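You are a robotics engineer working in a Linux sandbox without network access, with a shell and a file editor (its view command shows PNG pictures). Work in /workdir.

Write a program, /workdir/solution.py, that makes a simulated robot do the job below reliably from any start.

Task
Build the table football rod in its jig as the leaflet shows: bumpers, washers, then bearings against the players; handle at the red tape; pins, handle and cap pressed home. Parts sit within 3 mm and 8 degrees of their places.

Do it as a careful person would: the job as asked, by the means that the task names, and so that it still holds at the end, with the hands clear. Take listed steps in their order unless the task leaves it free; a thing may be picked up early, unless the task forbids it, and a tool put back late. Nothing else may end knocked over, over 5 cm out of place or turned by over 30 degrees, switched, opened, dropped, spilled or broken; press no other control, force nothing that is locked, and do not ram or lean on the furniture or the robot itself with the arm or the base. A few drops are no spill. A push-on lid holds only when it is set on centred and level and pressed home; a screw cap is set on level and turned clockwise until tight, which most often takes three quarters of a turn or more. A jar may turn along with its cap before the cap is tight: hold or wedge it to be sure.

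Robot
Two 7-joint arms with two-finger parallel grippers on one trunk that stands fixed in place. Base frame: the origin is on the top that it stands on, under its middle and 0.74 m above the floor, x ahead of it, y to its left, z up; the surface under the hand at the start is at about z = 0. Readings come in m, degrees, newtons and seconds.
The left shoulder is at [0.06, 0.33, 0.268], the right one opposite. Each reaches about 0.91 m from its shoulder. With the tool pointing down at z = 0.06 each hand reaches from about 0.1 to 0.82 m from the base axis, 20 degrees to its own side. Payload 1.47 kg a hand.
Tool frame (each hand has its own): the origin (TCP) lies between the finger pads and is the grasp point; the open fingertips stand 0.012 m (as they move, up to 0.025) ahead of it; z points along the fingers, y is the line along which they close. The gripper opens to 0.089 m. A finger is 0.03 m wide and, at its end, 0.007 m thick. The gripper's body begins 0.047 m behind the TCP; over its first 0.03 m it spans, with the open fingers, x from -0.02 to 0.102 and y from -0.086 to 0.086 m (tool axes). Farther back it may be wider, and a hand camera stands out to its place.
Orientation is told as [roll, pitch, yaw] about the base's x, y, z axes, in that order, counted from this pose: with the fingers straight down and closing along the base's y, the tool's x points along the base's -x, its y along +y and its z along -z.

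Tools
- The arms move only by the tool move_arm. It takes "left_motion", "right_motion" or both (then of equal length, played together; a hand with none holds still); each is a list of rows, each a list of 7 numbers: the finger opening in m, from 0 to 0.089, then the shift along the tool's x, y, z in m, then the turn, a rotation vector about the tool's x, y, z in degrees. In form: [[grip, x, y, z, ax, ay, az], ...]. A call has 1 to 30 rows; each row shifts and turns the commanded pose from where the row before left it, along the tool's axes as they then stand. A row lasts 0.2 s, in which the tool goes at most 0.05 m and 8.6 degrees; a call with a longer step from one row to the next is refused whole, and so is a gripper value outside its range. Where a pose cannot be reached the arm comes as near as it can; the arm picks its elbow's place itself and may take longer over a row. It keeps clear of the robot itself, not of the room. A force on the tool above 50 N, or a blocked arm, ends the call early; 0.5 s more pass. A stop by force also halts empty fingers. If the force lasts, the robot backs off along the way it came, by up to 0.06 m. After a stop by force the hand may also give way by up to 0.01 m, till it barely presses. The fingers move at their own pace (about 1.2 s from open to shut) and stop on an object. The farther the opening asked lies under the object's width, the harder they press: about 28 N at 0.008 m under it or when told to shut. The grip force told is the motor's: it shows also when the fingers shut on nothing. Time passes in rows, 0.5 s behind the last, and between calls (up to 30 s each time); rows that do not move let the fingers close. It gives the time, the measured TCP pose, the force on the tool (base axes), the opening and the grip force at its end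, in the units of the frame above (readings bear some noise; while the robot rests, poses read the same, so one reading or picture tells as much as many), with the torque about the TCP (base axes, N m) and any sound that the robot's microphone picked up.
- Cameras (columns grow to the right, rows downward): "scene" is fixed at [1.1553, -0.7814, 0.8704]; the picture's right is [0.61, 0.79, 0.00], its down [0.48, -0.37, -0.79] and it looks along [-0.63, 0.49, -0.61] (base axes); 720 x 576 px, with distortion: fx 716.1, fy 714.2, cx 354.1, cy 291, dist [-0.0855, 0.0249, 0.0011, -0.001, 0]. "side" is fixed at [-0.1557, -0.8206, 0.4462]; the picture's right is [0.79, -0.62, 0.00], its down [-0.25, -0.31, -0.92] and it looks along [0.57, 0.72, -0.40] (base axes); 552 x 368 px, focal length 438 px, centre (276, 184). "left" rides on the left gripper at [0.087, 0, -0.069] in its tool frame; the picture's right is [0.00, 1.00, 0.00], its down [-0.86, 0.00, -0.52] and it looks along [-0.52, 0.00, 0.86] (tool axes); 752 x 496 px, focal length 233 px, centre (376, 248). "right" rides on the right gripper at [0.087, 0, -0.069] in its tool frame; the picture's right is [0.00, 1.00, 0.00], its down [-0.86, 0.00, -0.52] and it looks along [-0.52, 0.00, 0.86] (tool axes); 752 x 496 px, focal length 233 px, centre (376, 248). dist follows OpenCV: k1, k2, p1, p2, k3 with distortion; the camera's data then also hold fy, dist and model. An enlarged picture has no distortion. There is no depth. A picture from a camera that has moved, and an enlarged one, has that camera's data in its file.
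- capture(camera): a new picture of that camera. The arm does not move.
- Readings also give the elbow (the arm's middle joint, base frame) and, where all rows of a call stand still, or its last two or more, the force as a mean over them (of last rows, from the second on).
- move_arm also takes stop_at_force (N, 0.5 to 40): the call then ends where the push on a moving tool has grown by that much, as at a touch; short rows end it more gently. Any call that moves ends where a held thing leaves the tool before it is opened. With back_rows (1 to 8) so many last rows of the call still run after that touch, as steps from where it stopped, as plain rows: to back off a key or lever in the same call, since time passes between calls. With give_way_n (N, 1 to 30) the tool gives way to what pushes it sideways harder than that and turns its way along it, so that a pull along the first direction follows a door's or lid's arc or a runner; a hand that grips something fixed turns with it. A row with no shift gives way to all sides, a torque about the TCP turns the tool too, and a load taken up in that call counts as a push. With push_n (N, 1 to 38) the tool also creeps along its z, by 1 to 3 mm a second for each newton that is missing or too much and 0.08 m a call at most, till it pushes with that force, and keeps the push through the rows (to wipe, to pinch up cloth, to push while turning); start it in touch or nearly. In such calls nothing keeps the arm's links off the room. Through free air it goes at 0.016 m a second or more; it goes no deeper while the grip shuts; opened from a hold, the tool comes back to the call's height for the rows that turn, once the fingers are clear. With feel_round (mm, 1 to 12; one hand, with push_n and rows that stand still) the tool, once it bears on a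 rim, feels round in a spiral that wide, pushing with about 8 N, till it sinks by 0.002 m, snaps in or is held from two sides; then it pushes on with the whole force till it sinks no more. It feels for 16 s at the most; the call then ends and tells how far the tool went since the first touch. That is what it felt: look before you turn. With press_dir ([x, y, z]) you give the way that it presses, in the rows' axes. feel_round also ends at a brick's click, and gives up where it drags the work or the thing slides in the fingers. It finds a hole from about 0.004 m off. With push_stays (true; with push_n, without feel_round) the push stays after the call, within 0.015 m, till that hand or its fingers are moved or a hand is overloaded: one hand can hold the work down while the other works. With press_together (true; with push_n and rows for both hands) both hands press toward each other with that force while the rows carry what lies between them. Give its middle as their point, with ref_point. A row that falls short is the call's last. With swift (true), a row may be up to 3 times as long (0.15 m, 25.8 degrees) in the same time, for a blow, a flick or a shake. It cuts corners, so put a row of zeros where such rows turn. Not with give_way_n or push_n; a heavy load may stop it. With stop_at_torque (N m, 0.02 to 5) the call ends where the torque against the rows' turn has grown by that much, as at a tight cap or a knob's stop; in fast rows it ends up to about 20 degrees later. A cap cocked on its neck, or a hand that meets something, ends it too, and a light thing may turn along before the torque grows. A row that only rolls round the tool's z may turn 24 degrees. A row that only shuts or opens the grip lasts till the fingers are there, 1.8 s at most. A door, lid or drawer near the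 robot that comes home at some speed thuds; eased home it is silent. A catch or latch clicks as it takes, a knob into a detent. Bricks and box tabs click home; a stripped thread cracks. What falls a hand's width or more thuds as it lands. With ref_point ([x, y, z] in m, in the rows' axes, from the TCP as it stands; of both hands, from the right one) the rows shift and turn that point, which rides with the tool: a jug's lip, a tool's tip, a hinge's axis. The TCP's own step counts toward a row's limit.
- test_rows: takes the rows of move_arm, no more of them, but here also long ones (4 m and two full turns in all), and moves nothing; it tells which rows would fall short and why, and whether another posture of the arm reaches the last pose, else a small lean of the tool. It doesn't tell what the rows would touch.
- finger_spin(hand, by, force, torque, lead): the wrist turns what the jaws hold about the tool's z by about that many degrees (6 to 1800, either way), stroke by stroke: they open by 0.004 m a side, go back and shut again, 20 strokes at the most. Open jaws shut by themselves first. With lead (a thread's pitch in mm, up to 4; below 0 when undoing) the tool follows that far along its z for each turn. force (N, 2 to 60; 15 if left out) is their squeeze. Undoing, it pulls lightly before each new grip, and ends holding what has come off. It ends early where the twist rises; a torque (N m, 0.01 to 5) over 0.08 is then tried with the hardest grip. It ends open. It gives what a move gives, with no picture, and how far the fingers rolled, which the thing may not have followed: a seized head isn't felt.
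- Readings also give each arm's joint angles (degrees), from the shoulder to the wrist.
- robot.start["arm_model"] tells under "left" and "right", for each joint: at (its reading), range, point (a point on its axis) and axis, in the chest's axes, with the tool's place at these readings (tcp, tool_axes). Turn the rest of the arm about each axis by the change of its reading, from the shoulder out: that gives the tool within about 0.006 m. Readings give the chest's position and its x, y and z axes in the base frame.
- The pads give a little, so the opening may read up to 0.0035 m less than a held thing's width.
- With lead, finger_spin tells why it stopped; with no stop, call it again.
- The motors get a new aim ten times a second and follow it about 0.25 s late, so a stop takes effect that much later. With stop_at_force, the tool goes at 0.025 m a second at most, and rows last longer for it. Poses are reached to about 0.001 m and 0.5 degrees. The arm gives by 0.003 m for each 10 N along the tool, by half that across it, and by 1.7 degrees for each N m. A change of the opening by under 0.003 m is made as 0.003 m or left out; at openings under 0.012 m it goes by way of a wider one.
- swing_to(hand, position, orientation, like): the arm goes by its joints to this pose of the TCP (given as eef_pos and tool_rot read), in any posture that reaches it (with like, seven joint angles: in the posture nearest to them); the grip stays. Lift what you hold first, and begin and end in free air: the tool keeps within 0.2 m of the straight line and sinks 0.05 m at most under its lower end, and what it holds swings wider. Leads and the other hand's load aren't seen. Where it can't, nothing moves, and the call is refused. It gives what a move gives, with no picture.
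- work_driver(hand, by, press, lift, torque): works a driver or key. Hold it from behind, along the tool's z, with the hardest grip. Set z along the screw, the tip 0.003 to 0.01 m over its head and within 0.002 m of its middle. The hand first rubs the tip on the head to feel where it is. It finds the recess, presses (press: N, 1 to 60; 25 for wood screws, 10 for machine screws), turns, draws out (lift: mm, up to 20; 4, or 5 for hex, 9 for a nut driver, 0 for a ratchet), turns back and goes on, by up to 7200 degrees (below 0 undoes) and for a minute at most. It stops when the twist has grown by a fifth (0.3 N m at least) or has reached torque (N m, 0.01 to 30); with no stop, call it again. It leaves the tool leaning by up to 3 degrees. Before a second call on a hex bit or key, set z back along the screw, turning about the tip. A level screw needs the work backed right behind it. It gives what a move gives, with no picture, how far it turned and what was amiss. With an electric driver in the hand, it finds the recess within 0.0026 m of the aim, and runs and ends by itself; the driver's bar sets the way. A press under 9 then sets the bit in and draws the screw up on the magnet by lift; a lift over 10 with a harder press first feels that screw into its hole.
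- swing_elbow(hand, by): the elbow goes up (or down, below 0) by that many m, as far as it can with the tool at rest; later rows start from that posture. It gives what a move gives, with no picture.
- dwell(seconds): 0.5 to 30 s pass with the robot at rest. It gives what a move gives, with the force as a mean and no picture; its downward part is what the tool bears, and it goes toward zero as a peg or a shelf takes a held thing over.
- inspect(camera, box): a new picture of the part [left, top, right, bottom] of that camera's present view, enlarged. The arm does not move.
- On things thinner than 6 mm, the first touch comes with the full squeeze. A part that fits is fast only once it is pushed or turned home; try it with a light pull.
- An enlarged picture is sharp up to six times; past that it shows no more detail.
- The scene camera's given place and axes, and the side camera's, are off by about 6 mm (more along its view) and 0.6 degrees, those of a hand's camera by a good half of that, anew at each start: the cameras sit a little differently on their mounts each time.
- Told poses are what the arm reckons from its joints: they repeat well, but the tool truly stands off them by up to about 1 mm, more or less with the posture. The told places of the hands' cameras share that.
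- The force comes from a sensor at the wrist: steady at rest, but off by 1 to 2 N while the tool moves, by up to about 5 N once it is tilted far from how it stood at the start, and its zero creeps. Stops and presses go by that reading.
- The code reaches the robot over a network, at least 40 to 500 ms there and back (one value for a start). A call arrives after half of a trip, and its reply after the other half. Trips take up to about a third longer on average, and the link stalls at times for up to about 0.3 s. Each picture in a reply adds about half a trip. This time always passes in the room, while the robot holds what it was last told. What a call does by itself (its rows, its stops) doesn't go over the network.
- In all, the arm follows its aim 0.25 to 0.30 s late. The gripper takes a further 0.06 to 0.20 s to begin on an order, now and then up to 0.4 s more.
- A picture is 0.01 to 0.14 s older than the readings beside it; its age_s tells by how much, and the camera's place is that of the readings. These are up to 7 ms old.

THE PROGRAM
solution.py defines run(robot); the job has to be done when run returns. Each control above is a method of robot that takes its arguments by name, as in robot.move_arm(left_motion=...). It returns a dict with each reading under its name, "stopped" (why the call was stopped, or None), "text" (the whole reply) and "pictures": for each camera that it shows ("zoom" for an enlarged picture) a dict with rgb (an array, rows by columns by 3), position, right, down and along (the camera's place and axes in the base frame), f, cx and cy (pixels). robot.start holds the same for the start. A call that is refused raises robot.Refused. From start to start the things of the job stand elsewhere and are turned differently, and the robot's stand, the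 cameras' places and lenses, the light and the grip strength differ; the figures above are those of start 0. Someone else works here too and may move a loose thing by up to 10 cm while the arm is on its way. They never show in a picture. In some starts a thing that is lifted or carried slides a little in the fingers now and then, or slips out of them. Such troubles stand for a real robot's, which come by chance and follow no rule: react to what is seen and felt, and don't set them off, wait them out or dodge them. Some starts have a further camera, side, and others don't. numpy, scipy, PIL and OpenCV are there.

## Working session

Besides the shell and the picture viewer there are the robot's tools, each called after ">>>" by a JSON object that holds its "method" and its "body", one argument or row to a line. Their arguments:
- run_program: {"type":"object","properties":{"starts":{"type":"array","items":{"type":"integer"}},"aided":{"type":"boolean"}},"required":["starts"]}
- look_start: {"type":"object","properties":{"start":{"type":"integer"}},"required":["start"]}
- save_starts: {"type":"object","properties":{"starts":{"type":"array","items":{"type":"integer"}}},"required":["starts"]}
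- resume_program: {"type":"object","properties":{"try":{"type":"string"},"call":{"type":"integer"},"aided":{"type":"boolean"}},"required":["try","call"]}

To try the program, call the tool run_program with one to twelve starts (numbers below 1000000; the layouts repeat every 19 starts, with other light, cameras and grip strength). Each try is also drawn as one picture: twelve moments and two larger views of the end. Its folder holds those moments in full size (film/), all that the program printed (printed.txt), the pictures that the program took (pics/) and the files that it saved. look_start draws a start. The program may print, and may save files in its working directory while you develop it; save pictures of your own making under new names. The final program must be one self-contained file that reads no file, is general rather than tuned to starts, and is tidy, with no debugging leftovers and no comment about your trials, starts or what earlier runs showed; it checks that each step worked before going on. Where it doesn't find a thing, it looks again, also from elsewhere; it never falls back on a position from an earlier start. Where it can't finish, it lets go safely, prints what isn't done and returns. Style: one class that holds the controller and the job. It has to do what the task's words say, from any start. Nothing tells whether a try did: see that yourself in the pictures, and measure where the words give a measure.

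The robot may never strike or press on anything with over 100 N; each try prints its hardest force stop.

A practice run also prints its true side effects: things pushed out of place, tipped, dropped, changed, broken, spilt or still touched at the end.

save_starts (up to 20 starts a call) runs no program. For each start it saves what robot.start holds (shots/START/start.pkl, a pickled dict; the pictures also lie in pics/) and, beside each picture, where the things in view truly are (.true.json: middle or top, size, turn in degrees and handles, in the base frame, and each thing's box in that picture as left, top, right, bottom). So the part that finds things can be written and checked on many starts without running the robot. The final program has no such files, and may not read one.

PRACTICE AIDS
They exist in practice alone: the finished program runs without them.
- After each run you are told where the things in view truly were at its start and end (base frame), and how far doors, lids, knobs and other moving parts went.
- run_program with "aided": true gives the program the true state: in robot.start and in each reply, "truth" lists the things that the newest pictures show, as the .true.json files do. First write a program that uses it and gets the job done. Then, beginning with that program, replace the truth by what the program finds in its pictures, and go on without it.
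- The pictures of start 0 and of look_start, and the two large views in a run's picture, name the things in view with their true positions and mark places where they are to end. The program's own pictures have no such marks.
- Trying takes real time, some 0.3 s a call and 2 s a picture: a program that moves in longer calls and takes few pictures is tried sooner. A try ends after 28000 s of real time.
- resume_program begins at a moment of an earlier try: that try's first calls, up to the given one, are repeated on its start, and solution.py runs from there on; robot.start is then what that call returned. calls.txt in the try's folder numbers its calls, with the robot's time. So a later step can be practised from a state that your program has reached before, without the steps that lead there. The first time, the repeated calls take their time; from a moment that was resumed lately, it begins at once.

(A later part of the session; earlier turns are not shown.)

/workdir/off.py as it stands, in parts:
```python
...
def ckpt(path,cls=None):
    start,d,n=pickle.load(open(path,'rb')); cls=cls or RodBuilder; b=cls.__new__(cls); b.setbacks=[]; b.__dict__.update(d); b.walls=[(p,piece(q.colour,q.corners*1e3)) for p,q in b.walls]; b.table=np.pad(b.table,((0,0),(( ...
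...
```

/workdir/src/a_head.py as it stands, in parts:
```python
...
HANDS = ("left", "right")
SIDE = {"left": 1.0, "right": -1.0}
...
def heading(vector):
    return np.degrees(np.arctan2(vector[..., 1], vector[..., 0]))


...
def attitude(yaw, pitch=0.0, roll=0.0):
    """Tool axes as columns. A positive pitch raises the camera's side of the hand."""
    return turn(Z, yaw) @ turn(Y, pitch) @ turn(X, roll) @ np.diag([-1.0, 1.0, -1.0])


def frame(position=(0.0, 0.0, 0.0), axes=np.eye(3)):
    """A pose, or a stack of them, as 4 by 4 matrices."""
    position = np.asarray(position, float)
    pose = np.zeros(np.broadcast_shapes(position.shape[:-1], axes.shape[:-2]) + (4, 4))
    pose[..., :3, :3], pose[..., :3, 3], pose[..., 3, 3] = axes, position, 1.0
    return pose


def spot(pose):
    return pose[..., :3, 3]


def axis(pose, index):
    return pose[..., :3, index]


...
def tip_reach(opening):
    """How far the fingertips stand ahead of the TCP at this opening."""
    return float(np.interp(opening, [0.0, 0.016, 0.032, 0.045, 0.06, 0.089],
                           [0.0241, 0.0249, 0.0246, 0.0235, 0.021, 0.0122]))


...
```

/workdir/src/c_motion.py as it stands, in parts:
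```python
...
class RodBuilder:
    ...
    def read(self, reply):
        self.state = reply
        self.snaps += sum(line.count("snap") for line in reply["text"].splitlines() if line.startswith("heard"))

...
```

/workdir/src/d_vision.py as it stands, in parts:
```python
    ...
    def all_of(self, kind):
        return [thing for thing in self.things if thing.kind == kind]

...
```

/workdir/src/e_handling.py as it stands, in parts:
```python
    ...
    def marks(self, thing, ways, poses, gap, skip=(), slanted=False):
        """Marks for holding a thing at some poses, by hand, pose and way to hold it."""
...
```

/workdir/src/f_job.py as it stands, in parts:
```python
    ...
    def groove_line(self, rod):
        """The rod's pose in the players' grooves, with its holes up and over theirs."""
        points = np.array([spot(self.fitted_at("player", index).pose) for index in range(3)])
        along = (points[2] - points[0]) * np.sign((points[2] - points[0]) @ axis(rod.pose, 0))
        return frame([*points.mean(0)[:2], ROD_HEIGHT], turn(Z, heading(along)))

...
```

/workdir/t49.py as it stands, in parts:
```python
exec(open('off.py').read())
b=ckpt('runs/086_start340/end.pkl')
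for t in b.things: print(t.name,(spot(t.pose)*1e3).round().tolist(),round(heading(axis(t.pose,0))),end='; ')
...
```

```bash
cd /workdir && cat src/c_motion.py
```

```text
class Trouble(Exception):
    """The job cannot go on. Its argument says why."""


class Lost(Exception):
    """A thing has left the fingers. Its argument is that thing."""


class Blocked(Exception):
    """An arm did not get to where it was sent."""


class RodBuilder:
    """Drives the robot and does the job. Lengths are in m, angles in degrees, forces in N."""

    def __init__(self, robot):
        self.robot = robot
        self.state = robot.start
        self.arms = robot.start["arm_model"]
        self.chest = np.array(robot.start["chest position"])
        self.bias = {hand: np.zeros(3) for hand in HANDS}
        self.aim = {hand: self.pose(hand) for hand in HANDS}
        self.opening = {hand: min(MAX_OPENING, self.width(hand)) for hand in HANDS}
        self.shoulder = {hand: self.chest + self.arms[hand]["point"][0] for hand in HANDS}
        self.mount, self.lens = {}, {}
        for hand in HANDS:
            picture = robot.start["pictures"][hand]
            tool = frame(spot(self.pose(hand)), np.array(self.arms[hand]["tool_axes"]).T)
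            self.mount[hand] = inverse(tool) @ told_pose(picture)
            self.lens[hand] = picture["f"], np.array([picture["cx"], picture["cy"]]), picture["rgb"].shape[1::-1]
        self.mount_error = {hand: np.eye(4) for hand in HANDS}
        self.things = []
        self.table = None
        self.held = {hand: None for hand in HANDS}
        self.snaps = 0
        self.setbacks = []
        self.walls = [(frame(self.chest * [1, 1, 0]), block("grey", 45, 45, (0, 600)))]
        self.walls += [(frame(self.shoulder[hand] * [1, 1, 0], turn(Z, yaw)), block("white", half, half, (0, top)))
                       for hand in HANDS for yaw in (0.0, 30.0, 60.0) for half, top in ((45, 330), (52, 12))]

    # ------------------------------------------------------------------ readings

    def read(self, reply):
        self.state = reply
        self.snaps += sum(line.count("snap") for line in reply["text"].splitlines() if line.startswith("heard"))

    def pose(self, hand):
        roll, pitch, yaw = self.state[hand + "_tool_rot"]
        return frame(self.state[hand + "_eef_pos"] - self.bias[hand], attitude(yaw, pitch, roll))

    def joints(self, hand):
        return np.array(self.state[hand + "_joint angles"], float)

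    def width(self, hand):
        return self.state[hand + "_grip_width"]

    def force(self, hand):
        return np.array(self.state[hand + "_contact_force"])

    def held_pose(self, hand):
        return self.pose(hand) @ inverse(self.held[hand][1])

    def mind_hold(self):
        """Fingers that reach the opening asked for hold nothing."""
        for hand in HANDS:
            if self.held[hand] and self.width(hand) < self.opening[hand] + 0.0007:
                thing = self.held[hand][0]
                thing.pose, self.held[hand] = self.held_pose(hand), None
                raise Lost(thing)

    # ------------------------------------------------------------------ kinematics and clearance

    def chain(self, hand, angles):
        """The tool's poses, and each joint's point and axis, for rows of joint angles."""
        arm = self.arms[hand]
        pose = frame(np.tile(self.chest, (len(angles), 1)))
        points, spins = [], []
        for point, spin, change in zip(arm["point"], arm["axis"], (angles - arm["at"]).T):
            points.append(placed(pose, [point])[:, 0])
            spins.append(pose[:, :3, :3] @ unit(spin))
            swing = turn(spin, change)
            pose = pose @ frame(point - swing @ point, swing)
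        tool = Rotation.from_matrix(np.array(arm["tool_axes"]).T).as_matrix()
        return pose @ frame(arm["tcp"], tool), np.stack(points, 1), np.stack(spins, 1)

    def postures(self, hand, poses, seeds=None):
        """Joint angles with the elbow up for tool poses, and the degrees left to the nearest stop."""
        if seeds is None:
            seeds = np.tile([0.0, 0.0, 0.0, 125.0, 0.0, 55.0, 0.0], (len(poses), 1))
            wrist = spot(poses) - 0.2 * axis(poses, 2) - self.shoulder[hand]
            seeds[:, 0] = heading(wrist) * self.arms[hand]["axis"][0][2]
            tool, _, spins = self.chain(hand, seeds)
            across = np.einsum("ni,ni->n", np.cross(axis(tool, 1), axis(poses, 1)), spins[:, 6])
            seeds[:, 6] = np.degrees(np.arctan2(across, np.einsum("ni,ni->n", axis(tool, 1), axis(poses, 1))))
        angles = np.array(seeds, float)
        low, high = np.array(self.arms[hand]["range"]).T
        for _ in range(30):
            tool, points, spins = self.chain(hand, angles)
            tilt = Rotation.from_matrix(poses[:, :3, :3] @ tool[:, :3, :3].swapaxes(1, 2)).as_rotvec()
            error = np.hstack([spot(poses) - spot(tool), 0.3 * tilt])
            lever = np.concatenate([np.cross(spins, spot(tool)[:, None] - points), 0.3 * spins], 2)
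            solver = lever @ np.linalg.inv(lever.swapaxes(1, 2) @ lever + 1e-4 * np.eye(6))
            wish = np.radians(angles) * [0, 0, -0.5, 0, 0, 0, 0]
            rest = error - np.einsum("nji,nj->ni", lever, wish)
            step = wish + np.einsum("nji,ni->nj", solver, rest)
            angles += np.degrees(step / np.maximum(1.0, np.abs(step).max(1, keepdims=True) / 0.4))
            angles[:, 6] = wrap(angles[:, 6])
            angles[:, :6] = np.clip(angles[:, :6], low[:6], high[:6])
        spare = np.minimum(angles - low, high - angles)
        spare[:, 3] = np.minimum(spare[:, 3], angles[:, 3] - 25.0)
        return angles, np.where(np.linalg.norm(error, axis=1) < 0.002, spare.min(1), -90.0)

    def pieces(self, skip=()):
        """The pieces of all known things that no hand holds, each with its thing's pose."""
        skip = [thing.name for thing in skip] + [held[0].name for held in self.held.values() if held]
        return [(thing.pose, part) for thing in self.things if thing.name not in skip for part in DRAWINGS[thing.kind]]

    def clearance(self, clouds, room, skip=(), enough=0.03):
        """How much more than its room each cloud of points keeps from the things in the room."""
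        least = np.full(len(clouds), enough)
        reach = enough + np.max(room)
        low, high = clouds.min(1) - reach, clouds.max(1) + reach
        for pose, part in self.walls + self.pieces(skip):
            middle, half = placed(pose, part.middle), np.abs(pose[:3, :3]) @ (part.high - part.middle)
            near = ((middle + half > low) & (middle - half < high)).all(1)
            if part.solid and near.any():
                local = (clouds[near] - spot(pose)) @ pose[:3, :3]
                outside = np.maximum(part.low - local, local - part.high)
                distance = np.sqrt((np.maximum(outside, 0.0) ** 2).sum(2)) + np.minimum(outside.max(2), 0.0)
                if part.radius:
                    distance = np.maximum(distance, np.linalg.norm((local - part.middle)[..., 1:], axis=2) - part.radius)
                elif len(part.planes) == 5:
                    distance = np.maximum(distance, (local @ part.planes[:, :3].T + part.planes[:, 3]).max(2))
                least[near] = np.minimum(least[near], (distance - room).min(1))
        return least

    def arm_clearance(self, hand, angles, opening, skip=(), load=()):
        """The same for the forearm, the hand and points that the hand carries, with the table and the parked arm."""
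        tool, points, spins = self.chain(hand, angles)
        local, room = hand_cloud(opening)
        local = np.concatenate([local, np.reshape(load, (-1, 3))])
        room = np.concatenate([room, np.zeros(len(load))])
        elbow, wrist, flange = points[:, 3], points[:, 5], spot(tool) - 0.24 * axis(tool, 2)
        links = [elbow + (wrist - elbow) * share for share in np.linspace(0.3, 1.0, 7)]
        links += [flange, flange + 0.05 * axis(tool, 2), flange + 0.09 * axis(tool, 2)]
        clouds = np.concatenate([placed(tool, local), np.stack(links, 1)], 1)
        room = np.concatenate([room, np.full(len(links), 0.058)])
        over_table = (clouds[:, :, 2] - room)[:, room > 0].min(1)
        aside = clouds - self.shoulder[OTHER[hand]]
        aside -= np.maximum(aside[..., 2:], 0.0) * [-0.3, SIDE[hand] * 0.67, 0.0]
        from_other = (np.linalg.norm(aside[..., :2], axis=2) - room).min(1) - ARM_ROOM
        return np.min([self.clearance(clouds, room, skip), over_table, np.maximum(from_other, from_other / 30)], 0)

    def rate(self, hand, poses, opening, skip=(), ample=0.006, slanted=False):
        """Marks tool poses from 1 (roomy and well in reach) to below 0 (not possible), with the way to them,
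        which is straight down or else along the fingers."""
        angles, spare = self.postures(hand, poses)
        marks = np.minimum((spare - 4.0) / 14.0, 1.0)
        able = marks > 0
        if able.any():
            free, (cloud, room) = self.arm_clearance(hand, angles[able], opening, skip), hand_cloud(opening)
            for rise in DESCENT:
                left = poses[able][free > 0]
                clouds = placed(left @ frame(-Z * rise) if slanted else shifted(left, Z * rise), cloud)
                free[free > 0] = np.minimum(free[free > 0], self.clearance(clouds, room, skip, ample))
            free = np.minimum(free / ample, 1.0)
            marks[able] = np.minimum(marks[able], free) * 0.8 + 0.1 * (marks[able] + free) * (free > 0)
        for pose, share in (setback[1:] for setback in self.setbacks if setback[0] == hand):
            alike = (np.linalg.norm((spot(poses) - spot(pose)) * [1, 1, 0.4], axis=1) < 0.035) & (
                (poses[:, :3, :3] * pose[:3, :3]).sum((1, 2)) > 2.9)
            marks[alike & (marks > 0)] *= share
        return marks

    # ------------------------------------------------------------------ moves

    def rows(self, hand, goal, step, least=1):
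        """Rows that lead from the present aim to a pose along a straight line."""
        change = inverse(self.aim[hand]) @ goal
        spin = Rotation.from_matrix(change[:3, :3]).as_rotvec(degrees=True)
        count = int(np.ceil(max(least, np.linalg.norm(spot(change)) / step, np.linalg.norm(spin) / 8.0)))
        shifts = Rotation.from_rotvec(-np.outer(np.arange(count) / count, spin), degrees=True).apply(spot(change)) / count
        return [[self.opening[hand], *map(float, shift), *map(float, spin / count)] for shift in shifts]

    def still(self, hand, count=1):
        return [[self.opening[hand]] + [0.0] * 6] * count

    def play(self, motions, **options):
        """Plays the rows of one or both hands. Returns False if they did not run to their end."""
        length = max(len(rows) for rows in motions.values())
        motions = {hand: rows + self.still(hand, length - len(rows)) for hand, rows in motions.items()}
        for start in range(0, length, 30):
            part = {hand: rows[start:start + 30] for hand, rows in motions.items()}
            self.read(self.robot.move_arm(**{hand + "_motion": rows for hand, rows in part.items()}, **options))
            cut = bool(self.state["stopped"]) or "out of reach" in self.state["text"]
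            missed = []
            for hand, rows in part.items():
                before = after = self.aim[hand]
                for row in rows:
                    after = after @ twist([*row[1:4], *np.radians(row[4:])])
                way = spot(after) - spot(before)
                if f"{hand} hand out of reach" in self.state["text"] and apart(after, self.pose(hand), 0.003, 3.0):
                    missed.append((hand, after, 0.0))
                if cut and "on the row's line" in self.state["text"] and np.linalg.norm(way) > 1e-6:
                    after = shifted(before, unit(way) * ((spot(self.pose(hand)) - spot(before)) @ unit(way)))
                elif cut or "push_n" in options or "give_way_n" in options:
                    after = self.pose(hand)
                slack = 0.004 + 3 * GIVE * np.linalg.norm(self.force(hand))
                self.aim[hand] = after if np.linalg.norm(spot(after) - spot(self.pose(hand))) < slack else self.pose(hand)
            self.mind_hold()
            if missed:
                self.setbacks += missed
                raise Blocked("a pose is out of reach")
            if cut:
                return False
        return True

    def move_all(self, poses, step=0.02, rest=0, **options):
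        """Moves one hand or both to their poses, so that they arrive together."""
        count = max(len(self.rows(hand, pose, step)) for hand, pose in poses.items())
        return self.play({hand: self.rows(hand, pose, step, count) + self.still(hand, rest) for hand, pose in poses.items()},
                         **options)

    def move(self, hand, pose, step=0.04, **options):
        return self.move_all({hand: pose}, step, **options)

    def shift(self, hand, offset, **options):
        return self.move(hand, shifted(self.aim[hand], offset), **options)

    def shift_both(self, offset, **options):
        return self.move_all({hand: shifted(self.aim[hand], offset) for hand in HANDS}, **options)

    def press(self, goals, ways, force, snaps=1):
        """Pushes tools on along their ways in short steps, in line with their goals and keeping pace with each
        other, till all bear the force or so many snaps are heard. Eases off, and returns how short they stayed."""
        zero, snaps = {hand: self.force(hand) for hand in goals}, self.snaps + snaps
        for _ in range(50):
            errors = {hand: spot(goal) - spot(self.pose(hand)) for hand, goal in goals.items()}
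            short = {hand: errors[hand] @ ways[hand] for hand in goals}
            felt = {hand: self.force(hand) - zero[hand] for hand in goals}
            least = min(-felt[hand] @ ways[hand] for hand in goals)
            if least > force - 1.0 or self.snaps >= snaps or np.mean(list(short.values())) < -0.006:
                break
            steps = {hand: 0.75 * GIVE * (ways[hand] * min(force + 1.0, least + 5.0) + felt[hand])
                     + 0.5 * (errors[hand] - ways[hand] * short[hand]) for hand in goals}
            if not self.move_all({hand: shifted(self.aim[hand], steps[hand]) for hand in goals}):
                break
        self.move_all({hand: shifted(self.pose(hand), -ways[hand] * 0.003) for hand in goals}, step=0.0005)
        self.move_all({hand: shifted(self.aim[hand], -ways[hand] * 0.007) for hand in goals}, step=0.004)
        return short

    def settle(self, hand, pose, within=0.0005):
        """Moves to a pose and takes out what the joints' friction leaves of the way."""
        self.move(hand, pose, step=0.02, rest=1)
        for _ in range(6):
            error = spot(pose) - spot(self.pose(hand))
            if np.linalg.norm(error) < within or np.linalg.norm(error) > 0.004:
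                break
            self.shift(hand, error * 0.5)

    def set_grip(self, hand, opening):
        self.opening[hand] = float(np.clip(opening, 0.0, MAX_OPENING))
        self.play({hand: self.still(hand)})

    def grip_both(self, opening):
        self.opening = {hand: opening for hand in HANDS}
        self.play({hand: self.still(hand) for hand in HANDS})

    def swing(self, hand, pose, angles):
        roll, pitch, yaw = Rotation.from_matrix(pose[:3, :3] @ np.diag([-1.0, 1.0, -1.0])).as_euler("xyz", degrees=True)
        try:
            self.read(self.robot.swing_to(hand=hand, position=(spot(pose) + self.bias[hand]).tolist(),
                                          orientation=[roll, pitch, yaw], like=angles.tolist()))
        except self.robot.Refused:
            return self.move(hand, pose)
        self.aim[hand] = self.pose(hand) if self.state["stopped"] else pose
        self.mind_hold()
        return not self.state["stopped"]

    def glide(self, hand, pose, angles):
        """A slow hop, so that a load that slips out is not flung away. A posture that strays is set right after it."""
        setbacks = self.setbacks[:]
        try:
            if not self.move(hand, pose, step=0.018):
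                return False
        except Blocked:
            self.setbacks = setbacks
            return self.swing(hand, pose, angles)
        return np.abs(self.joints(hand) - angles).max() < 15.0 or self.swing(hand, pose, angles)

    def route(self, hand, goal):
        """Postures that lead to a goal posture with the arm and its load clear of the room."""
        ends = np.array([self.joints(hand), goal])
        poses = self.chain(hand, ends)[0]
        load = ()
        if self.held[hand]:
            thing, grasp = self.held[hand]
            load = placed(inverse(grasp), np.concatenate([lattice(part.low, part.high, 0.03)
                                                          for part in DRAWINGS[thing.kind] if part.solid]))
        wanted = min(0.02, self.arm_clearance(hand, ends, self.opening[hand], load=load).min() - 0.002)
        best = -np.inf, None
        for rise, hub, share in DETOURS:
            stops = list(ends)
            if rise:
                raised, spare = self.postures(hand, shifted(poses, Z * rise), ends)
                stops[1:1] = list(raised[spare > 0])
            if hub:
                middle = (ends[0] + share * (ends[1] - ends[0]))[None]
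                pose = self.chain(hand, middle)[0]
                outward = (spot(pose)[0] - self.shoulder[hand]) * [1, 1, 0]
                pose[0, :3, 3] += unit(outward) * (np.clip(np.linalg.norm(outward), 0.27, 0.42) - np.linalg.norm(outward))
                pose[0, 2, 3] = max(hub, spot(poses)[:, 2].mean())
                middle, spare = self.postures(hand, pose, middle)
                stops[len(stops) // 2:len(stops) // 2] = list(middle[spare > 0])
            way = np.concatenate([np.linspace(a, b, 3 + int(np.abs(b - a).max() / 4)) for a, b in zip(stops, stops[1:])])
            free = self.arm_clearance(hand, way, self.opening[hand], load=load).min()
            if free > best[0]:
                best = free, stops
            if free >= wanted:
                break
        if best[0] < min(wanted, 0.0) - 0.003:
            raise Blocked("no way is free")
        return best[1]

    def travel(self, hand, pose):
        """Goes through free air to a pose, by the joints, in hops that stay near a checked path."""
        hop, span = (self.glide, LOADED_HOP) if self.held[hand] else (self.swing, FREE_HOP)
        try:
            goal = self.postures(hand, pose[None])[0]
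            if apart(self.chain(hand, goal)[0][0], pose, 0.02, 10.0):
                raise Blocked("a pose is out of reach")
            stops, hops = self.route(hand, goal[0]), []
            for first, last in zip(stops, stops[1:]):
                count = int(np.ceil(np.max(np.abs(last - first) / span)))
                hops += list(np.linspace(first, last, max(count, 1) + 1)[1:])
            for angles, via in zip(hops, [*self.chain(hand, np.array(hops))[0][:-1], pose]):
                if not hop(hand, via, angles):
                    raise Blocked("an arm was stopped on its way")
        except Blocked:
            self.setbacks.append((hand, pose, 0.0))
            raise
        self.play({hand: self.still(hand)})

    def park(self, hand):
        pose = frame(self.shoulder[hand] * [1, 1, 0] + [0.12, SIDE[hand] * 0.27, 0.27], attitude(180 + SIDE[hand] * 60))
        if apart(self.pose(hand), pose, 0.02, 10.0):
            self.travel(hand, pose)

    # ------------------------------------------------------------------ cameras

    def camera(self, hand, pose=None):
        """The whole view that the hand's camera has with the tool at a pose, without a picture."""
        f, centre, size = self.lens[hand]
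        pose = self.pose(hand) if pose is None else pose
        return SimpleNamespace(f=f, centre=centre - 0.5, size=np.array(size, float),
                               pose=pose @ self.mount[hand] @ self.mount_error[hand])

    def enlarge(self, hand, box):
        picture = self.robot.inspect(camera=hand, box=[int(round(edge)) for edge in box])["pictures"]["zoom"]
        pose = shifted(told_pose(picture) @ self.mount_error[hand], -self.bias[hand])
        return make_view(picture, pose, [(self.pose(hand), part) for part in finger_pieces(self.width(hand))], hand)

    def snap(self, hand, point, span):
        """An enlarged picture of a region, span wide, round a point."""
        camera = self.camera(hand)
        depth = max((point - spot(camera.pose)) @ axis(camera.pose, 2), 0.03)
        half = np.minimum(max(40.0, camera.f * span / depth / 2), camera.size / 2)
        middle = np.clip(project(camera, point), half, camera.size - half)
        return self.enlarge(hand, [*(middle - half), *(middle + half)])

    def viewpoint(self, hand, point, distance, yaw, slant=0.0):
        """Tool poses whose camera sees a point from this far, slant degrees off the plumb line."""
        axes = attitude(yaw, 12.0 - slant)
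        line = axes @ turn(Y, -12.0) @ Z
        return frame(point - line * distance - axes @ spot(self.mount[hand]), axes)

    def visit(self, point, distance, yaws=YAWS, slants=SLANTS, unlike=()):
        """Brings the camera of the hand that suits best over a point, away from where some views were taken; from
        other sides or from farther off only where it must. Returns that hand, or None."""
        stands = [(distance, yaw, slant, 0.1 * rank) for rank, slant in enumerate(slants) for yaw in yaws]
        stands += [(distance + more, yaw, slant, 0.6 + 2.0 * more + slant / 300)
                   for more, slant, yaw in product((0.0, 0.07), SLANTS, YAWS)]
        options = []
        for hand in HANDS:
            poses = np.array([self.viewpoint(hand, point, *stand[:3]) for stand in stands])
            effort = np.abs(self.postures(hand, poses)[0] - self.joints(hand)).max(1) / 1000
            for view in unlike:
                effort += 2.0 * np.exp(-(np.linalg.norm(spot(poses @ self.mount[hand]) - spot(view.pose), axis=1) / 0.1) ** 2)
            marks = self.rate(hand, poses, self.opening[hand], ample=0.02)
            options += [(mark - cost - stand[3], hand, pose)
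                        for mark, cost, stand, pose in zip(marks, effort, stands, poses) if mark > 0]
        if not options:
            return None
        _, hand, pose = max(options, key=lambda option: option[0])
        self.park(OTHER[hand])
        try:
            self.travel(hand, pose)
        except Blocked:
            return self.visit(point, distance, yaws, slants, unlike)
        return hand
```

```bash
cd /workdir && cat src/e_handling.py
```

```text
    # ------------------------------------------------------------------ taking and setting down

    def grasps(self, thing):
        """Ways to hold a part that lies as usual with nothing over it: the tool's pose in its frame, its width
        there, and a demerit."""
        if askew(thing.kind, thing.pose) or not self.can_slide(thing, Z * HOVER):
            return []
        ways, level = [], turn(Z, heading(axis(thing.pose, 1)) - 90.0)
        ground = min(self.ground(spot(thing.pose)), max(0.0, corners_of(thing.kind, thing.pose)[:, 2].min() + 0.001))
        grips = UPENDED_GRIPS if upright(thing.pose) else GRIPS
        for yaw, width, (along, height), depth, floor, pitches, aside, demerit in grips.get(thing.kind, ()):
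            middle = spot(thing.pose) + (axis(thing.pose, 0) * along + Z * height) * MM
            rolls = (0, -10, 10) if demerit and depth > 0 else (0,)
            for side, pitch, roll, offset in product((0.0, 180.0), pitches, rolls, {0, -aside, aside}):
                axes = level @ attitude(yaw + side, pitch, roll)
                pose = frame(middle - axes @ [offset * MM, 0.0, tip_reach(width * MM) - depth * MM], axes)
                lift = max(0.0, ground + floor * MM - lowest_tip(pose, width * MM))
                if lift <= 0.7 * max(depth, 0) * MM:
                    ways.append(SimpleNamespace(
                        pose=inverse(thing.pose) @ shifted(pose, Z * lift), width=width * MM, exact=not demerit, slanted=False,
                        demerit=demerit + abs(pitch - pitches[0]) / 250 + (abs(offset) + abs(roll)) / 150))
        return ways

    def pinches(self, thing):
        """Ways to pinch any part anywhere between two opposite sides, going in and out along the fingers."""
        ways, points = [], placed(thing.pose, skin(thing.kind, 6000)[0])
        middle, lines = points.mean(0), thing.pose[:3, :3].T
        if thing.kind not in HALVES and upright(thing.pose):
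            lines = turn(Z, np.arange(0.0, 180.0, 30.0)) @ X
        for line, side, pitch in product(lines, (0.0, 180.0), LEANS + (-40, 45, 60)):
            axes = turn(Z, heading(line) - 90.0) @ turn(X, slope(line)) @ attitude(side, pitch)
            if abs(slope(line)) > 35.0 or not self.can_slide(thing, -axes[:, 2] * HOVER):
                continue
            local = (points - middle) @ axes
            for offset in np.arange(local[:, 0].min() - 0.003, local[:, 0].max() + 0.004, 0.005):
                beside, found = local[np.abs(local[:, 0] - offset) < FINGER_EDGE], []
                for tip in beside[:, 2].min() + np.arange(0.004, 0.03, 0.003):
                    between = beside[beside[:, 2] < tip]
                    faces = between[:, 1].min(), between[:, 1].max()
                    inner = between[(np.abs(between[:, 0] - offset) < 0.009) & (between[:, 2] < tip - 0.002)]
                    pads = [inner[np.abs(inner[:, 1] - face) < 0.00015][:, ::2] for face in faces]
                    width = round(faces[1] - faces[0], 3)
                    pose = frame(middle + axes @ [offset, np.mean(faces), tip - tip_reach(width)], axes)
                    if (min(map(len, pads)) > 5 and np.linalg.norm(pads[0].mean(0) - pads[1].mean(0)) < 0.004
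                            and width < 0.06 and tip - local[:, 2].min() < 0.06 and lowest_tip(pose, width) > 0.0003):
                        x, z = pads[0].mean(0)
                        found.append(SimpleNamespace(pose=inverse(thing.pose) @ pose, width=width, slanted=True, demerit=(
                            0.1 + abs(pitch) / 400 + abs(x - offset) / 0.05 + 0.3 * max(0.0, 1.0 - (tip - z) / 0.006))))
                ways += found[:3:2]
        return ways

    def marks(self, thing, ways, poses, gap, skip=(), slanted=False):
        """Marks for holding a thing at some poses, by hand, pose and way to hold it."""
        marks = np.zeros((len(HANDS), len(poses), len(ways)))
        for width in {way.width for way in ways}:
            chosen = [index for index, way in enumerate(ways) if way.width == width]
            tools = (np.asarray(poses)[:, None] @ np.array([ways[index].pose for index in chosen])).reshape(-1, 4, 4)
            for row, hand in enumerate(HANDS):
                low = self.rate(hand, tools, width + gap, (thing, *skip), slanted=slanted)
                high = (self.postures(hand, shifted(tools, Z * HOVER))[1] - 3.0) / 10.0
                mark = np.minimum(low, high)
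                marks[row][:, chosen] = (mark * (1.0 - 0.5 * axis(tools, 1)[:, 2] ** 2 * (mark > 0))).reshape(len(poses), -1)
        return marks - [way.demerit for way in ways] * (marks > 0) * marks

    def open_places(self, thing, axes=None):
        """Poses on open table, away from where the rod is to go, at which a thing can be put down in some attitude."""
        ground = level_grid(0.012)[70:250:10, 220:-220:10].reshape(-1, 3)
        free = np.minimum(self.clearance(ground[:, None], 0.0, (thing,), enough=0.1),
                          np.abs(placed(inverse(self.all_of("jig")[0].pose), ground)[:, 0]) - 0.02)
        merit = np.minimum(free - extent(thing.kind)[1], 0.045) - 0.03 * np.abs(ground[:, 1])
        if axes is None:
            axes = (thing.pose if thing.kind in UPENDED and upright(thing.pose) else LIES[thing.kind])[:3, :3]
        lie = frame(-axes @ extent(thing.kind)[0], axes)
        lie = shifted(lie, -Z * corners_of(thing.kind, lie)[:, 2].min())
        poses = []
        for _ in range(3):
            place = ground[merit.argmax()] * [1, 1, 0]
            merit[np.linalg.norm(ground - place, axis=1) < 0.15] = -1.0
            poses += list(frame(place, turn(Z, np.arange(0.0, 360.0, 30.0))) @ lie)
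        return np.array(poses)

    def best_plan(self, thing, ways, here, there, goals, direct=False):
        """The hand, way and goal with the best marks both for taking a thing and for setting it down. The nearer
        hand is preferred."""
        both = np.minimum(here, there) + 0.1 * (here + there) * (np.minimum(here, there) > 0)
        both *= (0.9 + 0.1 * axis(goals, 0) @ axis(thing.pose, 0))[:, None] if thing.kind in IN_TRAY else 1.0
        reach = np.linalg.norm([spot(thing.pose) - self.shoulder[hand] for hand in HANDS], axis=1)
        row, goal, way = best = np.unravel_index(np.argmax(both * (1.0 - 0.3 * reach)[:, None, None]), both.shape)
        return SimpleNamespace(thing=thing, hand=HANDS[row], way=ways[way], goal=goals[goal], direct=direct, mark=both[best])

    def plan_usual(self, thing, goals, skip, aside):
        """Picks a hand, a way to hold the thing and a goal; or a place on the way, if none suits."""
        ways = self.grasps(thing)
        exact = [way for way in ways if way.exact]
        if not exact:
            return SimpleNamespace(thing=thing, direct=False, mark=0.0)
        there = self.marks(thing, exact, goals, 0.004, skip)
        direct = self.best_plan(thing, exact, self.marks(thing, exact, [thing.pose], 0.005), there, goals, True)
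        if direct.mark > 0.5 and not aside:
            return direct
        here = self.marks(thing, ways, [thing.pose], 0.005)
        places = self.open_places(thing)
        onward = np.minimum(self.marks(thing, exact, places, 0.012), there.max(1, keepdims=True)).max((0, 2))
        chosen = np.argsort(-here.max((0, 1)))[:8]
        ways = [ways[index] for index in chosen]
        down = np.minimum(self.marks(thing, ways, places, 0.008), onward[:, None])
        staged = self.best_plan(thing, ways, here[:, :, chosen], down, places)
        return staged if aside or direct.mark <= 0 or staged.mark > 1.3 * direct.mark + 0.15 else direct

    def plan(self, thing, goals, skip=(), aside=False):
        """A part that cannot be taken as usual is pinched and laid on open table. One that has tumbled too far for
        that is set down so that it topples the right way, or stands nearer to it."""
        best = self.plan_usual(thing, goals, skip, aside)
        if best.mark > TIGHT:
            return best
        ways = self.pinches(thing)
        here = self.marks(thing, ways, [thing.pose], 0.005, slanted=True)
        tilts = [tilt for tilt in (45, 60, 75, 90) if tilt < 75.0 - slope(axis(thing.pose, 2)) and thing.kind in HALVES]
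        for axes in [None] + [turn(about, tilt) for tilt in tilts for about in (Y, -Y, X, -X)]:
            places = self.open_places(thing, axes)
            tools = [(shifted(places[0], Z * 0.001) @ way.pose, way.width) for way in ways]
            merits = [lowest_tip(*tool) > 0 and placed(tool[0], hand_cloud(0.05)[0])[:, 2].min() > -0.003 for tool in tools]
            merits = np.maximum(here.max((0, 1)), 0.0) * merits
            chosen = np.argsort(-merits)[:min(10, np.count_nonzero(merits))]
            if len(chosen):
                some = [ways[index] for index in chosen]
                plan = self.best_plan(thing, some, here[:, :, chosen], self.marks(thing, some, places, 0.008), places)
                best = max(best, plan, key=lambda plan: plan.mark)
            if best.mark > min(FAIR, 0.7 * here.max(initial=0.0)):
                break
        return best

    def pick(self, hand, thing, way):
        """Takes a thing and lifts it; one that is hidden from the hand is measured from elsewhere. Returns False if
        it has to be planned anew."""
        def mark(gap, ample=0.006):
            return self.rate(hand, (thing.pose @ way.pose)[None], way.width + gap, (thing,), ample, way.slanted)[0]

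        def hover():
            self.park(OTHER[hand])
            self.set_grip(hand, max(way.width + gap, 0.024))
            self.travel(hand, shifted(planned @ way.pose, up * HOVER))

        planned = thing.pose
        up = -axis(planned @ way.pose, 2) if way.slanted else Z
        gap = max((0.02, 0.014, 0.009, 0.005), key=lambda gap: gap + mark(gap, 0.003) + 50.0 * min(
            0.0, lowest_tip(planned @ way.pose, way.width + gap) - self.ground(spot(planned))))
        hover()
        turns = [0.0, -8.0, 8.0] + ([180.0, 172.0, 188.0] if thing.kind == "pin" else [])
        if not self.look_at(hand, thing, (3, 3, 0, 0, 0, 6), turns):
            self.find_again(thing)
            if apart(thing.pose, planned, 0.004, 15.0):
                return False
            hover()
        tool = thing.pose @ way.pose
        if angle_between(thing.pose, planned) > 15 or mark(gap) <= 0:
            return False
        self.opening[hand] = way.width + gap
        self.settle(hand, shifted(tool, up * 0.03))
        if self.shift(hand, -up * 0.012, step=0.004, stop_at_force=4.0):
            self.settle(hand, shifted(tool, up * 0.018))
            self.shift(hand, -up * 0.018, step=0.003, rest=1, stop_at_force=4.0)
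        if (spot(self.pose(hand)) - spot(tool)) @ up > 0.002:
            self.setbacks += [(either, pose, 0.3) for either in HANDS for pose in (tool, tool @ END_FOR_END)]
            self.shift(hand, up * HOVER)
            return False
        self.settle(hand, tool)
        self.set_grip(hand, way.width - SQUEEZE.get(thing.kind, 0.008))
        if abs(self.width(hand) - way.width) > 0.0045:
            self.setbacks.append((hand, tool, 0.6))
            self.release(hand, way.width + gap, up)
            return False
        self.held[hand] = thing, inverse(thing.pose) @ tool @ frame(spot(inverse(tool) @ self.pose(hand)) * [1, 0, 1])
        self.shift(hand, up * 0.012, step=0.006)
        self.shift(hand, up * (HOVER - 0.012), step=0.02)
        return True

    def release(self, hand, opening, up=Z):
        """Opens the fingers and lifts the hand as far as it will go."""
        if self.held[hand]:
            self.held[hand][0].pose = self.held_pose(hand)
        self.held[hand] = None
        self.set_grip(hand, opening)
        with suppress(Blocked):
            self.shift(hand, up * 0.015, step=0.008)
            self.shift(hand, up * (HOVER - 0.015))

    def carry(self, hand, pose, toward=None):
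        """Brings the held thing to a pose in free air and returns a view of it. If it has slid, it is set down."""
        self.travel(hand, pose @ self.held[hand][1])
        view = self.look_in_hand(hand, toward)
        if view is None:
            self.setbacks.append((hand, self.pose(hand), 0.7))
            raise Lost(self.put_aside(hand))
        return view

    def bring(self, hand, pose):
        """Moves the held thing to a pose nearby, on a way that should be free."""
        tool = pose @ self.held[hand][1]
        if not self.move(hand, tool, step=0.005, stop_at_force=5.0):
            self.setbacks.append((hand, tool, 0.3))
            self.shift(hand, Z * HOVER)
            raise Blocked("something is in the way of a part")
        self.settle(hand, tool)

    def feel_down(self, hand, goal, force=3.0):
        """Lowers the held thing to a goal's height, or till it touches. Returns how far above it it stays."""
        def above():
            return spot(self.held_pose(hand))[2] - spot(goal)[2]

        self.shift(hand, -Z * (above() + 0.002), step=0.0015, rest=1, stop_at_force=force)
        return above()

    def ease_off(self, hand):
        """Stops pressing down, so that the fingers do not drag the thing along as they open."""
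        self.move(hand, shifted(self.pose(hand), Z * 0.0005))

    def put_down(self, hand, pose):
        """Sets the held thing on the table, however it has come to sit in the fingers."""
        thing, grasp = self.held[hand]
        self.travel(hand, shifted(pose, Z * HOVER) @ grasp)
        doubt = 0.008 if self.look_in_hand(hand) else 0.028
        self.shift(hand, Z * (doubt - corners_of(thing.kind, self.held_pose(hand))[:, 2].min()), step=0.02)
        self.shift(hand, -Z * (doubt + 0.004), step=0.0015, rest=1, stop_at_force=2.0)
        self.ease_off(hand)
        self.release(hand, self.width(hand) + 0.012)
        thing.pose = shifted(pose, (spot(thing.pose) - spot(pose)) * [1, 1, 0])
        if askew(thing.kind, pose) or 10.0 < abs(slope(axis(pose, 0))) < 80.0:
            self.find_again(thing)

    def put_aside(self, hand):
        """Sets the held thing on the best open place, if need be as it lay before or at a tilt, and returns it."""
        thing, grasp = self.held[hand]
        lying = self.open_places(thing)
        tilted = lying[0] @ grasp @ frame(axes=turn(Y, np.array([20.0, -20.0, 40.0, -40.0]))) @ inverse(grasp)
        places = np.concatenate([lying] + [self.open_places(thing, pose[:3, :3]) for pose in (thing.pose, *tilted)])
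        marks = self.rate(hand, shifted(places, Z * 0.003) @ grasp, self.opening[hand] + 0.02)
        marks *= np.repeat([1.0, 0.33, 0.1, 0.1, 0.05, 0.05], len(lying))
        self.put_down(hand, places[marks.argmax()])
        return thing

    def handiest(self, stages, opening, skip, hands=HANDS):
        """The hand, and the first pose of the series, that suit best all along; and their mark."""
        options = []
        for hand in hands:
            effort = np.abs(self.postures(hand, stages[0])[0] - self.joints(hand)).max(1) / 1000
            effort += np.linalg.norm(spot(stages[0]) - self.shoulder[hand], axis=1) + 2.0 * (1.0 + axis(stages[0], 2)[:, 2])
            marks, chosen = np.ones(len(effort)), np.arange(len(effort))
            for poses in stages:
                marks[chosen] = np.minimum(marks[chosen], self.rate(hand, poses[chosen], opening, skip))
                chosen = chosen[np.argsort((effort - marks)[chosen])[:160]]
            best = chosen[0]
            options.append((marks[best] - effort[best], hand, stages[0][best], marks[best]))
        return max(options, key=lambda option: option[0])[1:]

    def plan_shove(self, thing, push):
        """How shut fingers can best move a thing over the ground, and a mark. A part is dragged by its top, and
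        a pin rolls at half the fingers' pace as it goes sideways. Anything else is pushed from behind."""
        way, corners, start = unit(push), corners_of(thing.kind, thing.pose), spot(thing.pose)
        if thing.kind in GRIPS:
            along, across, _ = level_axes(thing.pose).T
            radius = DRAWINGS["pin"][0].high[2] * (thing.kind == "pin")
            slack = across * (push @ across) * (radius > 0)
            middle = np.append(start[:2], corners[:, 2].max() - radius) - slack / 2
            touches = ((0, 0.0), (0, -0.01), (0, 0.01), (30, FINGER_EDGE), (-30, -FINGER_EDGE))
            tools = np.array([frame(middle, turn(along, lean)) @ frame(Z * radius, attitude(heading(along) + yaw, pitch))
                              @ frame([x, y, -tip_reach(0.0)]) for lean, yaw, (pitch, x), y in product(
                                  (0, -12, 12) if radius else (0,), range(0, 360, 15), touches, (0, -0.004, 0.004))])
        else:
            slack = way * 0.004
            behind = start + way * (((corners - start) @ way).min() - FINGER_EDGE) - slack + Z * 0.007
            tools = np.array([frame(behind, attitude(heading(way) + yaw, pitch, roll)) @ frame(-Z * tip_reach(0.0))
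                              for yaw, pitch, roll in product((0, 180), LEANS[:3], LEANS[:3])])
        offsets = np.linspace(0.0, push + slack, 2 + int(np.linalg.norm(push + slack) / 0.004))
        stages = [shifted(tools, offset) for offset in (*offsets, Z * HOVER)]
        hand, tool, mark = self.handiest(stages, 0.0, [thing])
        return SimpleNamespace(hand=hand, tool=tool, push=push, stroke=push + slack, mark=mark)

    def can_slide(self, thing, push, earlier=0.0):
        """Whether a thing can be moved so, after an earlier push, without running into another."""
        swept = placed(thing.pose, skin(thing.kind, 400)[0]) + earlier + np.linspace(0.0, 1.0, 12)[:, None, None] * push
        free = self.clearance(swept, 0.0, [thing])
        return free.min() > min(free[0], 0.0) - 0.0015

    def shove(self, thing, plan):
        hand, before = plan.hand, thing.pose
        self.park(OTHER[hand])
        self.set_grip(hand, 0.0)
        self.travel(hand, shifted(plan.tool, Z * HOVER))
        self.settle(hand, shifted(plan.tool, Z * 0.035))
        arrived = self.move(hand, shifted(plan.tool, Z * 0.004), step=0.005, stop_at_force=4.0)
        if arrived and thing.kind in GRIPS:
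            self.shift(hand, -Z * 0.008, step=0.001, stop_at_force=2.5)
            self.shift(hand, plan.stroke, step=0.003, stop_at_force=12.0, push_n=4.0, press_dir=(-self.aim[hand][2, :3]).tolist())
        elif arrived:
            self.shift(hand, -Z * 0.004)
            self.shift(hand, plan.stroke, step=0.003, stop_at_force=5.0)
            self.shift(hand, -unit(plan.stroke) * 0.003)
        self.shift(hand, Z * HOVER)
        self.set_grip(hand, 0.04)
        self.find_again(thing)
        if not apart(before, thing.pose, 0.004, 15.0):
            self.setbacks.append((hand, plan.tool, 0.3))

    def openness(self, thing, pushes):
        """The share of the space round a thing that is empty, after each of some pushes."""
        half = DRAWINGS[thing.kind][0].high[1]
        rings = [(*point, height) for more, height in OPEN_RINGS for point in circle(half + more, 24)]
        points = spot(thing.pose) * [1, 1, 0] + Z * self.ground(spot(thing.pose)) + pushes[:, None] + rings
        return (self.clearance(points.reshape(-1, 1, 3), 0.0, [thing]) > 0).reshape(len(pushes), -1).mean(1)

    def free(self, thing):
        """Drags a part that is hard to take to where it has more room. Returns False if there is no way to."""
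        if thing.kind in IN_TRAY:
            return False
        asides = (0, -6, 6, -12, 12) if thing.kind == "pin" else (0, -20, 20, -40, 40)
        pushes = np.array(list(product((0, -15, 15, -30, 30, -50, 50, -75, 75), asides, [0]))) @ level_axes(thing.pose).T * MM
        pushes = pushes[[self.can_slide(thing, push) for push in pushes]]
        room = self.openness(thing, pushes) + [0.3 * self.can_slide(thing, Z * HOVER, push) for push in pushes]
        gains = room - room[0] - 0.02 - np.linalg.norm(pushes, axis=1)
        best = SimpleNamespace(mark=0.0)
        for index in np.argsort(-gains)[:min(8, np.sum(gains > 0))]:
            best = max(best, self.plan_shove(thing, pushes[index]), key=lambda plan: plan.mark)
            if best.mark > 1.5 * FAIR:
                break
        if best.mark > 0:
            self.shove(thing, best)
        return best.mark > 0

    def loose(self, kind):
        """The parts of a kind that are still to be fitted; one that has strayed onto the jig comes first."""
        things, jig = [thing for thing in self.all_of(kind) if not thing.fitted], self.all_of("jig")[0]
        return [thing for thing in things if not gap_to(jig.pose, DRAWINGS["jig"][0], spot(thing.pose))[:2].any()] or things

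    def fetch(self, things, goals, skip=(), aside=False):
        """Gets one of some things into a hand that can bring it to one of the goals; or only lays it on open table."""
        setbacks = len(self.setbacks)
        for _ in range(12):
            plans = [self.plan(thing, goals, skip, aside) for thing in things]
            plan = max(plans, key=lambda plan: plan.mark + 0.5 * plan.direct * (plan.mark > FAIR))
            if plan.mark < (TIGHT if len(self.setbacks) == setbacks else 3 * TIGHT):
                before = plan.thing.pose
                self.find_again(plan.thing)
                if apart(before, plan.thing.pose, 0.005, 10.0) or self.free(plan.thing):
                    continue
                plan = self.plan(plan.thing, goals, skip, aside)
            if plan.mark <= 0:
                break
            if self.pick(plan.hand, plan.thing, plan.way):
                if not plan.direct:
                    self.put_down(plan.hand, plan.goal)
                if plan.direct or aside:
                    return plan.hand, plan.thing, plan.goal
        if not aside:
            raise Trouble(f"a {things[0].kind} could not be taken")
```

```bash
cd /workdir && cat > t50.py <<'E'
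exec(open('off.py').read())
b=ckpt('runs/086_start340/end.pkl')
for t in b.things: print(t.name,(spot(t.pose)*1e3).round().tolist(),round(heading(axis(t.pose,0))),end='; ')
print()
rod=b.all_of('rod')[0]; goal=b.groove_line(rod)
print(b.shoulder)
for hand in HANDS:
    end=SIDE[hand]*np.sign(axis(rod.pose,0)[1])
    for side,roll in product((0.,180.),(0.,-20.,20.)):
        ways=[]
        for along in np.arange(0.06,0.39,0.015):
            axes=attitude(side,0.,roll)
            pose=frame(X*end*along-axes[:,2]*(tip_reach(0.015)-0.007),axes)
            ways.append(SimpleNamespace(pose=pose,width=0.015,demerit=0))
        m=b.marks(rod,ways,[rod.pose,goal],0.014)[HANDS.index(hand)]
        print(hand,side,roll,'room-' if axes[0,0]*end<0 else '')
        for r in m: print('    ',' '.join('%4.1f'%max(x,-.9) for x in r))
E
python3 t50.py
```

```text
jig 1 [309.0, -69.0, 0.0] 0; leaflet 1 [509.0, -76.0, 0.0] 0; tray 1 [439.0, -385.0, 0.0] 0; rod 1 [190.0, -69.0, 22.0] 90; player 1 [309.0, -239.0, 30.0] 0; player 2 [310.0, -70.0, 30.0] -1; player 3 [310.0, 101.0, 30.0] 0; chest 1 [410.0, 32.0, -0.0] -29; chest 2 [400.0, 381.0, 0.0] 0; chest 3 [451.0, -88.0, 0.0] 60; pin block 1 [410.0, -144.0, 0.0] 0; rest 1 [187.0, -359.0, 0.0] 0; rest 2 [188.0, 220.0, 0.0] 1; dish 1 [521.0, 377.0, 0.0] 24; bearing 1 [472.0, -364.0, 26.0] 90; bearing 2 [404.0, -365.0, 26.0] 89; handle 1 [404.0, -463.0, 21.0] 90; bumper 1 [473.0, -268.0, 19.0] 89; bumper 2 [405.0, -269.0, 19.0] 90; washer 1 [473.0, -317.0, 20.0] 90; washer 2 [405.0, -317.0, 20.0] 91; cap 1 [472.0, -437.0, 17.0] -91; pin 1 [123.0, -156.0, 6.0] 18; pin 2 [433.0, 108.0, 6.0] 60; pin 3 [343.0, -475.0, 6.0] 48; 
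{'left': array([0.06  , 0.3299, 0.268 ]), 'right': array([ 0.06  , -0.3301,  0.268 ])}
left 0.0 0.0 room-
      1.0  1.0  1.0  1.0  0.9  0.7  0.5  0.4 -0.5 -0.1 -0.9 -0.9 -0.9 -0.9 -0.9 -0.9 -0.9 -0.9 -0.9 -0.9 -0.9 -0.9 -0.9
      1.0  1.0  1.0  1.0  1.0  0.2 -0.3 -0.9 -0.9 -0.3  0.8  1.0  1.0  0.9  0.8  0.7  0.6  0.6  0.5  0.5  0.5  0.4  0.4
left 0.0 -20.0 room-
     -0.9 -0.9 -0.9 -0.9 -0.9 -0.9 -0.9 -0.8  0.3 -0.4 -0.9 -0.9 -0.9 -0.9 -0.9 -0.9 -0.9 -0.9 -0.9 -0.9 -0.9 -0.9 -0.9
      0.9  0.9  0.9  0.9  0.9  0.2 -0.4 -0.8 -0.8 -0.4  0.5  0.4  0.2 -0.9 -0.1 -0.3 -0.9 -0.9 -0.9 -0.9 -0.9 -0.9 -0.9
left 0.0 20.0 room-
      1.0  1.0  1.0  1.0  1.0  1.0  0.8  0.7  0.5  0.3 -0.8 -0.1 -0.2 -0.9 -0.9 -0.9 -0.9 -0.9 -0.9 -0.9 -0.9 -0.9 -0.9
      0.9  0.9  0.9  0.9  0.9  0.2 -0.4 -0.8 -0.8 -0.4  0.7  0.9  0.9  0.9  0.9  0.9  0.9  0.9  0.9  0.9  0.9  0.9  0.9
left 180.0 0.0 
      0.3  0.3  0.2  0.1  0.0 -0.1 -0.3 -0.5 -0.7 -0.6 -0.9 -0.9 -0.9 -0.9 -0.9 -0.9 -0.9 -0.9 -0.9 -0.9 -0.9 -0.9 -0.9
      1.0  1.0  1.0  1.0  1.0  0.2 -0.3 -0.9 -0.9 -0.3  0.8  1.0  1.0  0.9  0.8  0.7  0.6  0.6  0.5  0.5  0.5  0.4  0.4
left 180.0 -20.0 
      1.0  1.0  1.0  1.0  1.0  1.0  0.8  0.7  0.5  0.3 -0.8 -0.1 -0.2 -0.9 -0.9 -0.9 -0.9 -0.9 -0.9 -0.9 -0.9 -0.9 -0.9
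      0.9  0.9  0.9  0.9  0.9  0.2 -0.4 -0.8 -0.8 -0.4  0.7  0.9  0.9  0.9  0.9  0.9  0.9  0.9  0.9  0.9  0.9  0.9  0.9
left 180.0 20.0 
     -0.9 -0.9 -0.9 -0.9 -0.9 -0.9 -0.9 -0.8  0.3 -0.4 -0.9 -0.9 -0.9 -0.9 -0.9 -0.9 -0.9 -0.9 -0.9 -0.9 -0.9 -0.9 -0.9
     -0.5 -0.4 -0.3 -0.3 -0.3 -0.4 -0.5 -0.6 -0.6 -0.4 -0.2  0.1  0.2 -0.9 -0.1 -0.3 -0.9 -0.9 -0.9 -0.9 -0.9 -0.9 -0.9
right 0.0 0.0 
     -0.7 -0.9 -0.9 -0.9 -0.9 -0.9 -0.9 -0.9 -0.9 -0.9 -0.9 -0.9 -0.9 -0.9 -0.9 -0.9 -0.9 -0.9 -0.9 -0.9 -0.9 -0.9 -0.9
      1.0  1.0  1.0  0.9  0.8  0.1 -0.3 -0.9 -0.9 -0.3  0.4  0.4  0.4  0.4  0.4  0.4  0.4  0.5  0.5  0.6  0.6  0.7  0.8
right 0.0 -20.0 
     -0.6 -0.9 -0.9 -0.9 -0.9 -0.9 -0.9 -0.9 -0.9 -0.9 -0.9 -0.9 -0.9 -0.9 -0.9 -0.9 -0.9 -0.9 -0.9 -0.9 -0.9 -0.9 -0.9
     -0.4 -0.2  0.1 -0.1 -0.0 -0.2 -0.9 -0.9 -0.9 -0.9 -0.9 -0.9 -0.9 -0.9 -0.9 -0.9 -0.9 -0.9 -0.9 -0.9 -0.9 -0.9 -0.2
right 0.0 20.0 
      0.3 -0.9 -0.1 -0.2 -0.9 -0.9 -0.9 -0.9 -0.9 -0.9 -0.9 -0.9 -0.9 -0.9 -0.9 -0.9 -0.9 -0.9 -0.9 -0.9 -0.9 -0.9 -0.9
      0.9  0.9  0.9  0.9  0.9  0.1 -0.4 -0.8 -0.8 -0.4  0.8  0.9  0.9  0.9  0.9  0.9  0.9  0.9  0.9  0.9  0.9  0.9  0.9
right 180.0 0.0 room-
     -0.1 -0.9 -0.9 -0.9 -0.9 -0.9 -0.9 -0.9 -0.9 -0.9 -0.9 -0.9 -0.9 -0.9 -0.9 -0.9 -0.9 -0.9 -0.9 -0.9 -0.9 -0.9 -0.9
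      1.0  1.0  1.0  0.9  0.8  0.1 -0.3 -0.9 -0.9 -0.3  0.4  0.4  0.4  0.4  0.4  0.4  0.4  0.5  0.5  0.6  0.6  0.7  0.8
right 180.0 -20.0 room-
      0.3 -0.9 -0.1 -0.2 -0.9 -0.9 -0.9 -0.9 -0.9 -0.9 -0.9 -0.9 -0.9 -0.9 -0.9 -0.9 -0.9 -0.9 -0.9 -0.9 -0.9 -0.9 -0.9
      0.9  0.9  0.9  0.9  0.9  0.1 -0.4 -0.8 -0.8 -0.4  0.8  0.9  0.9  0.9  0.9  0.9  0.9  0.9  0.9  0.9  0.9  0.9  0.9
right 180.0 20.0 room-
     -0.6 -0.9 -0.9 -0.9 -0.9 -0.9 -0.9 -0.9 -0.9 -0.9 -0.9 -0.9 -0.9 -0.9 -0.9 -0.9 -0.9 -0.9 -0.9 -0.9 -0.9 -0.9 -0.9
      0.6  0.5  0.4 -0.1 -0.0 -0.2 -0.9 -0.9 -0.9 -0.9 -0.9 -0.9 -0.9 -0.9 -0.9 -0.9 -0.9 -0.9 -0.9 -0.9 -0.9 -0.9 -0.2
```

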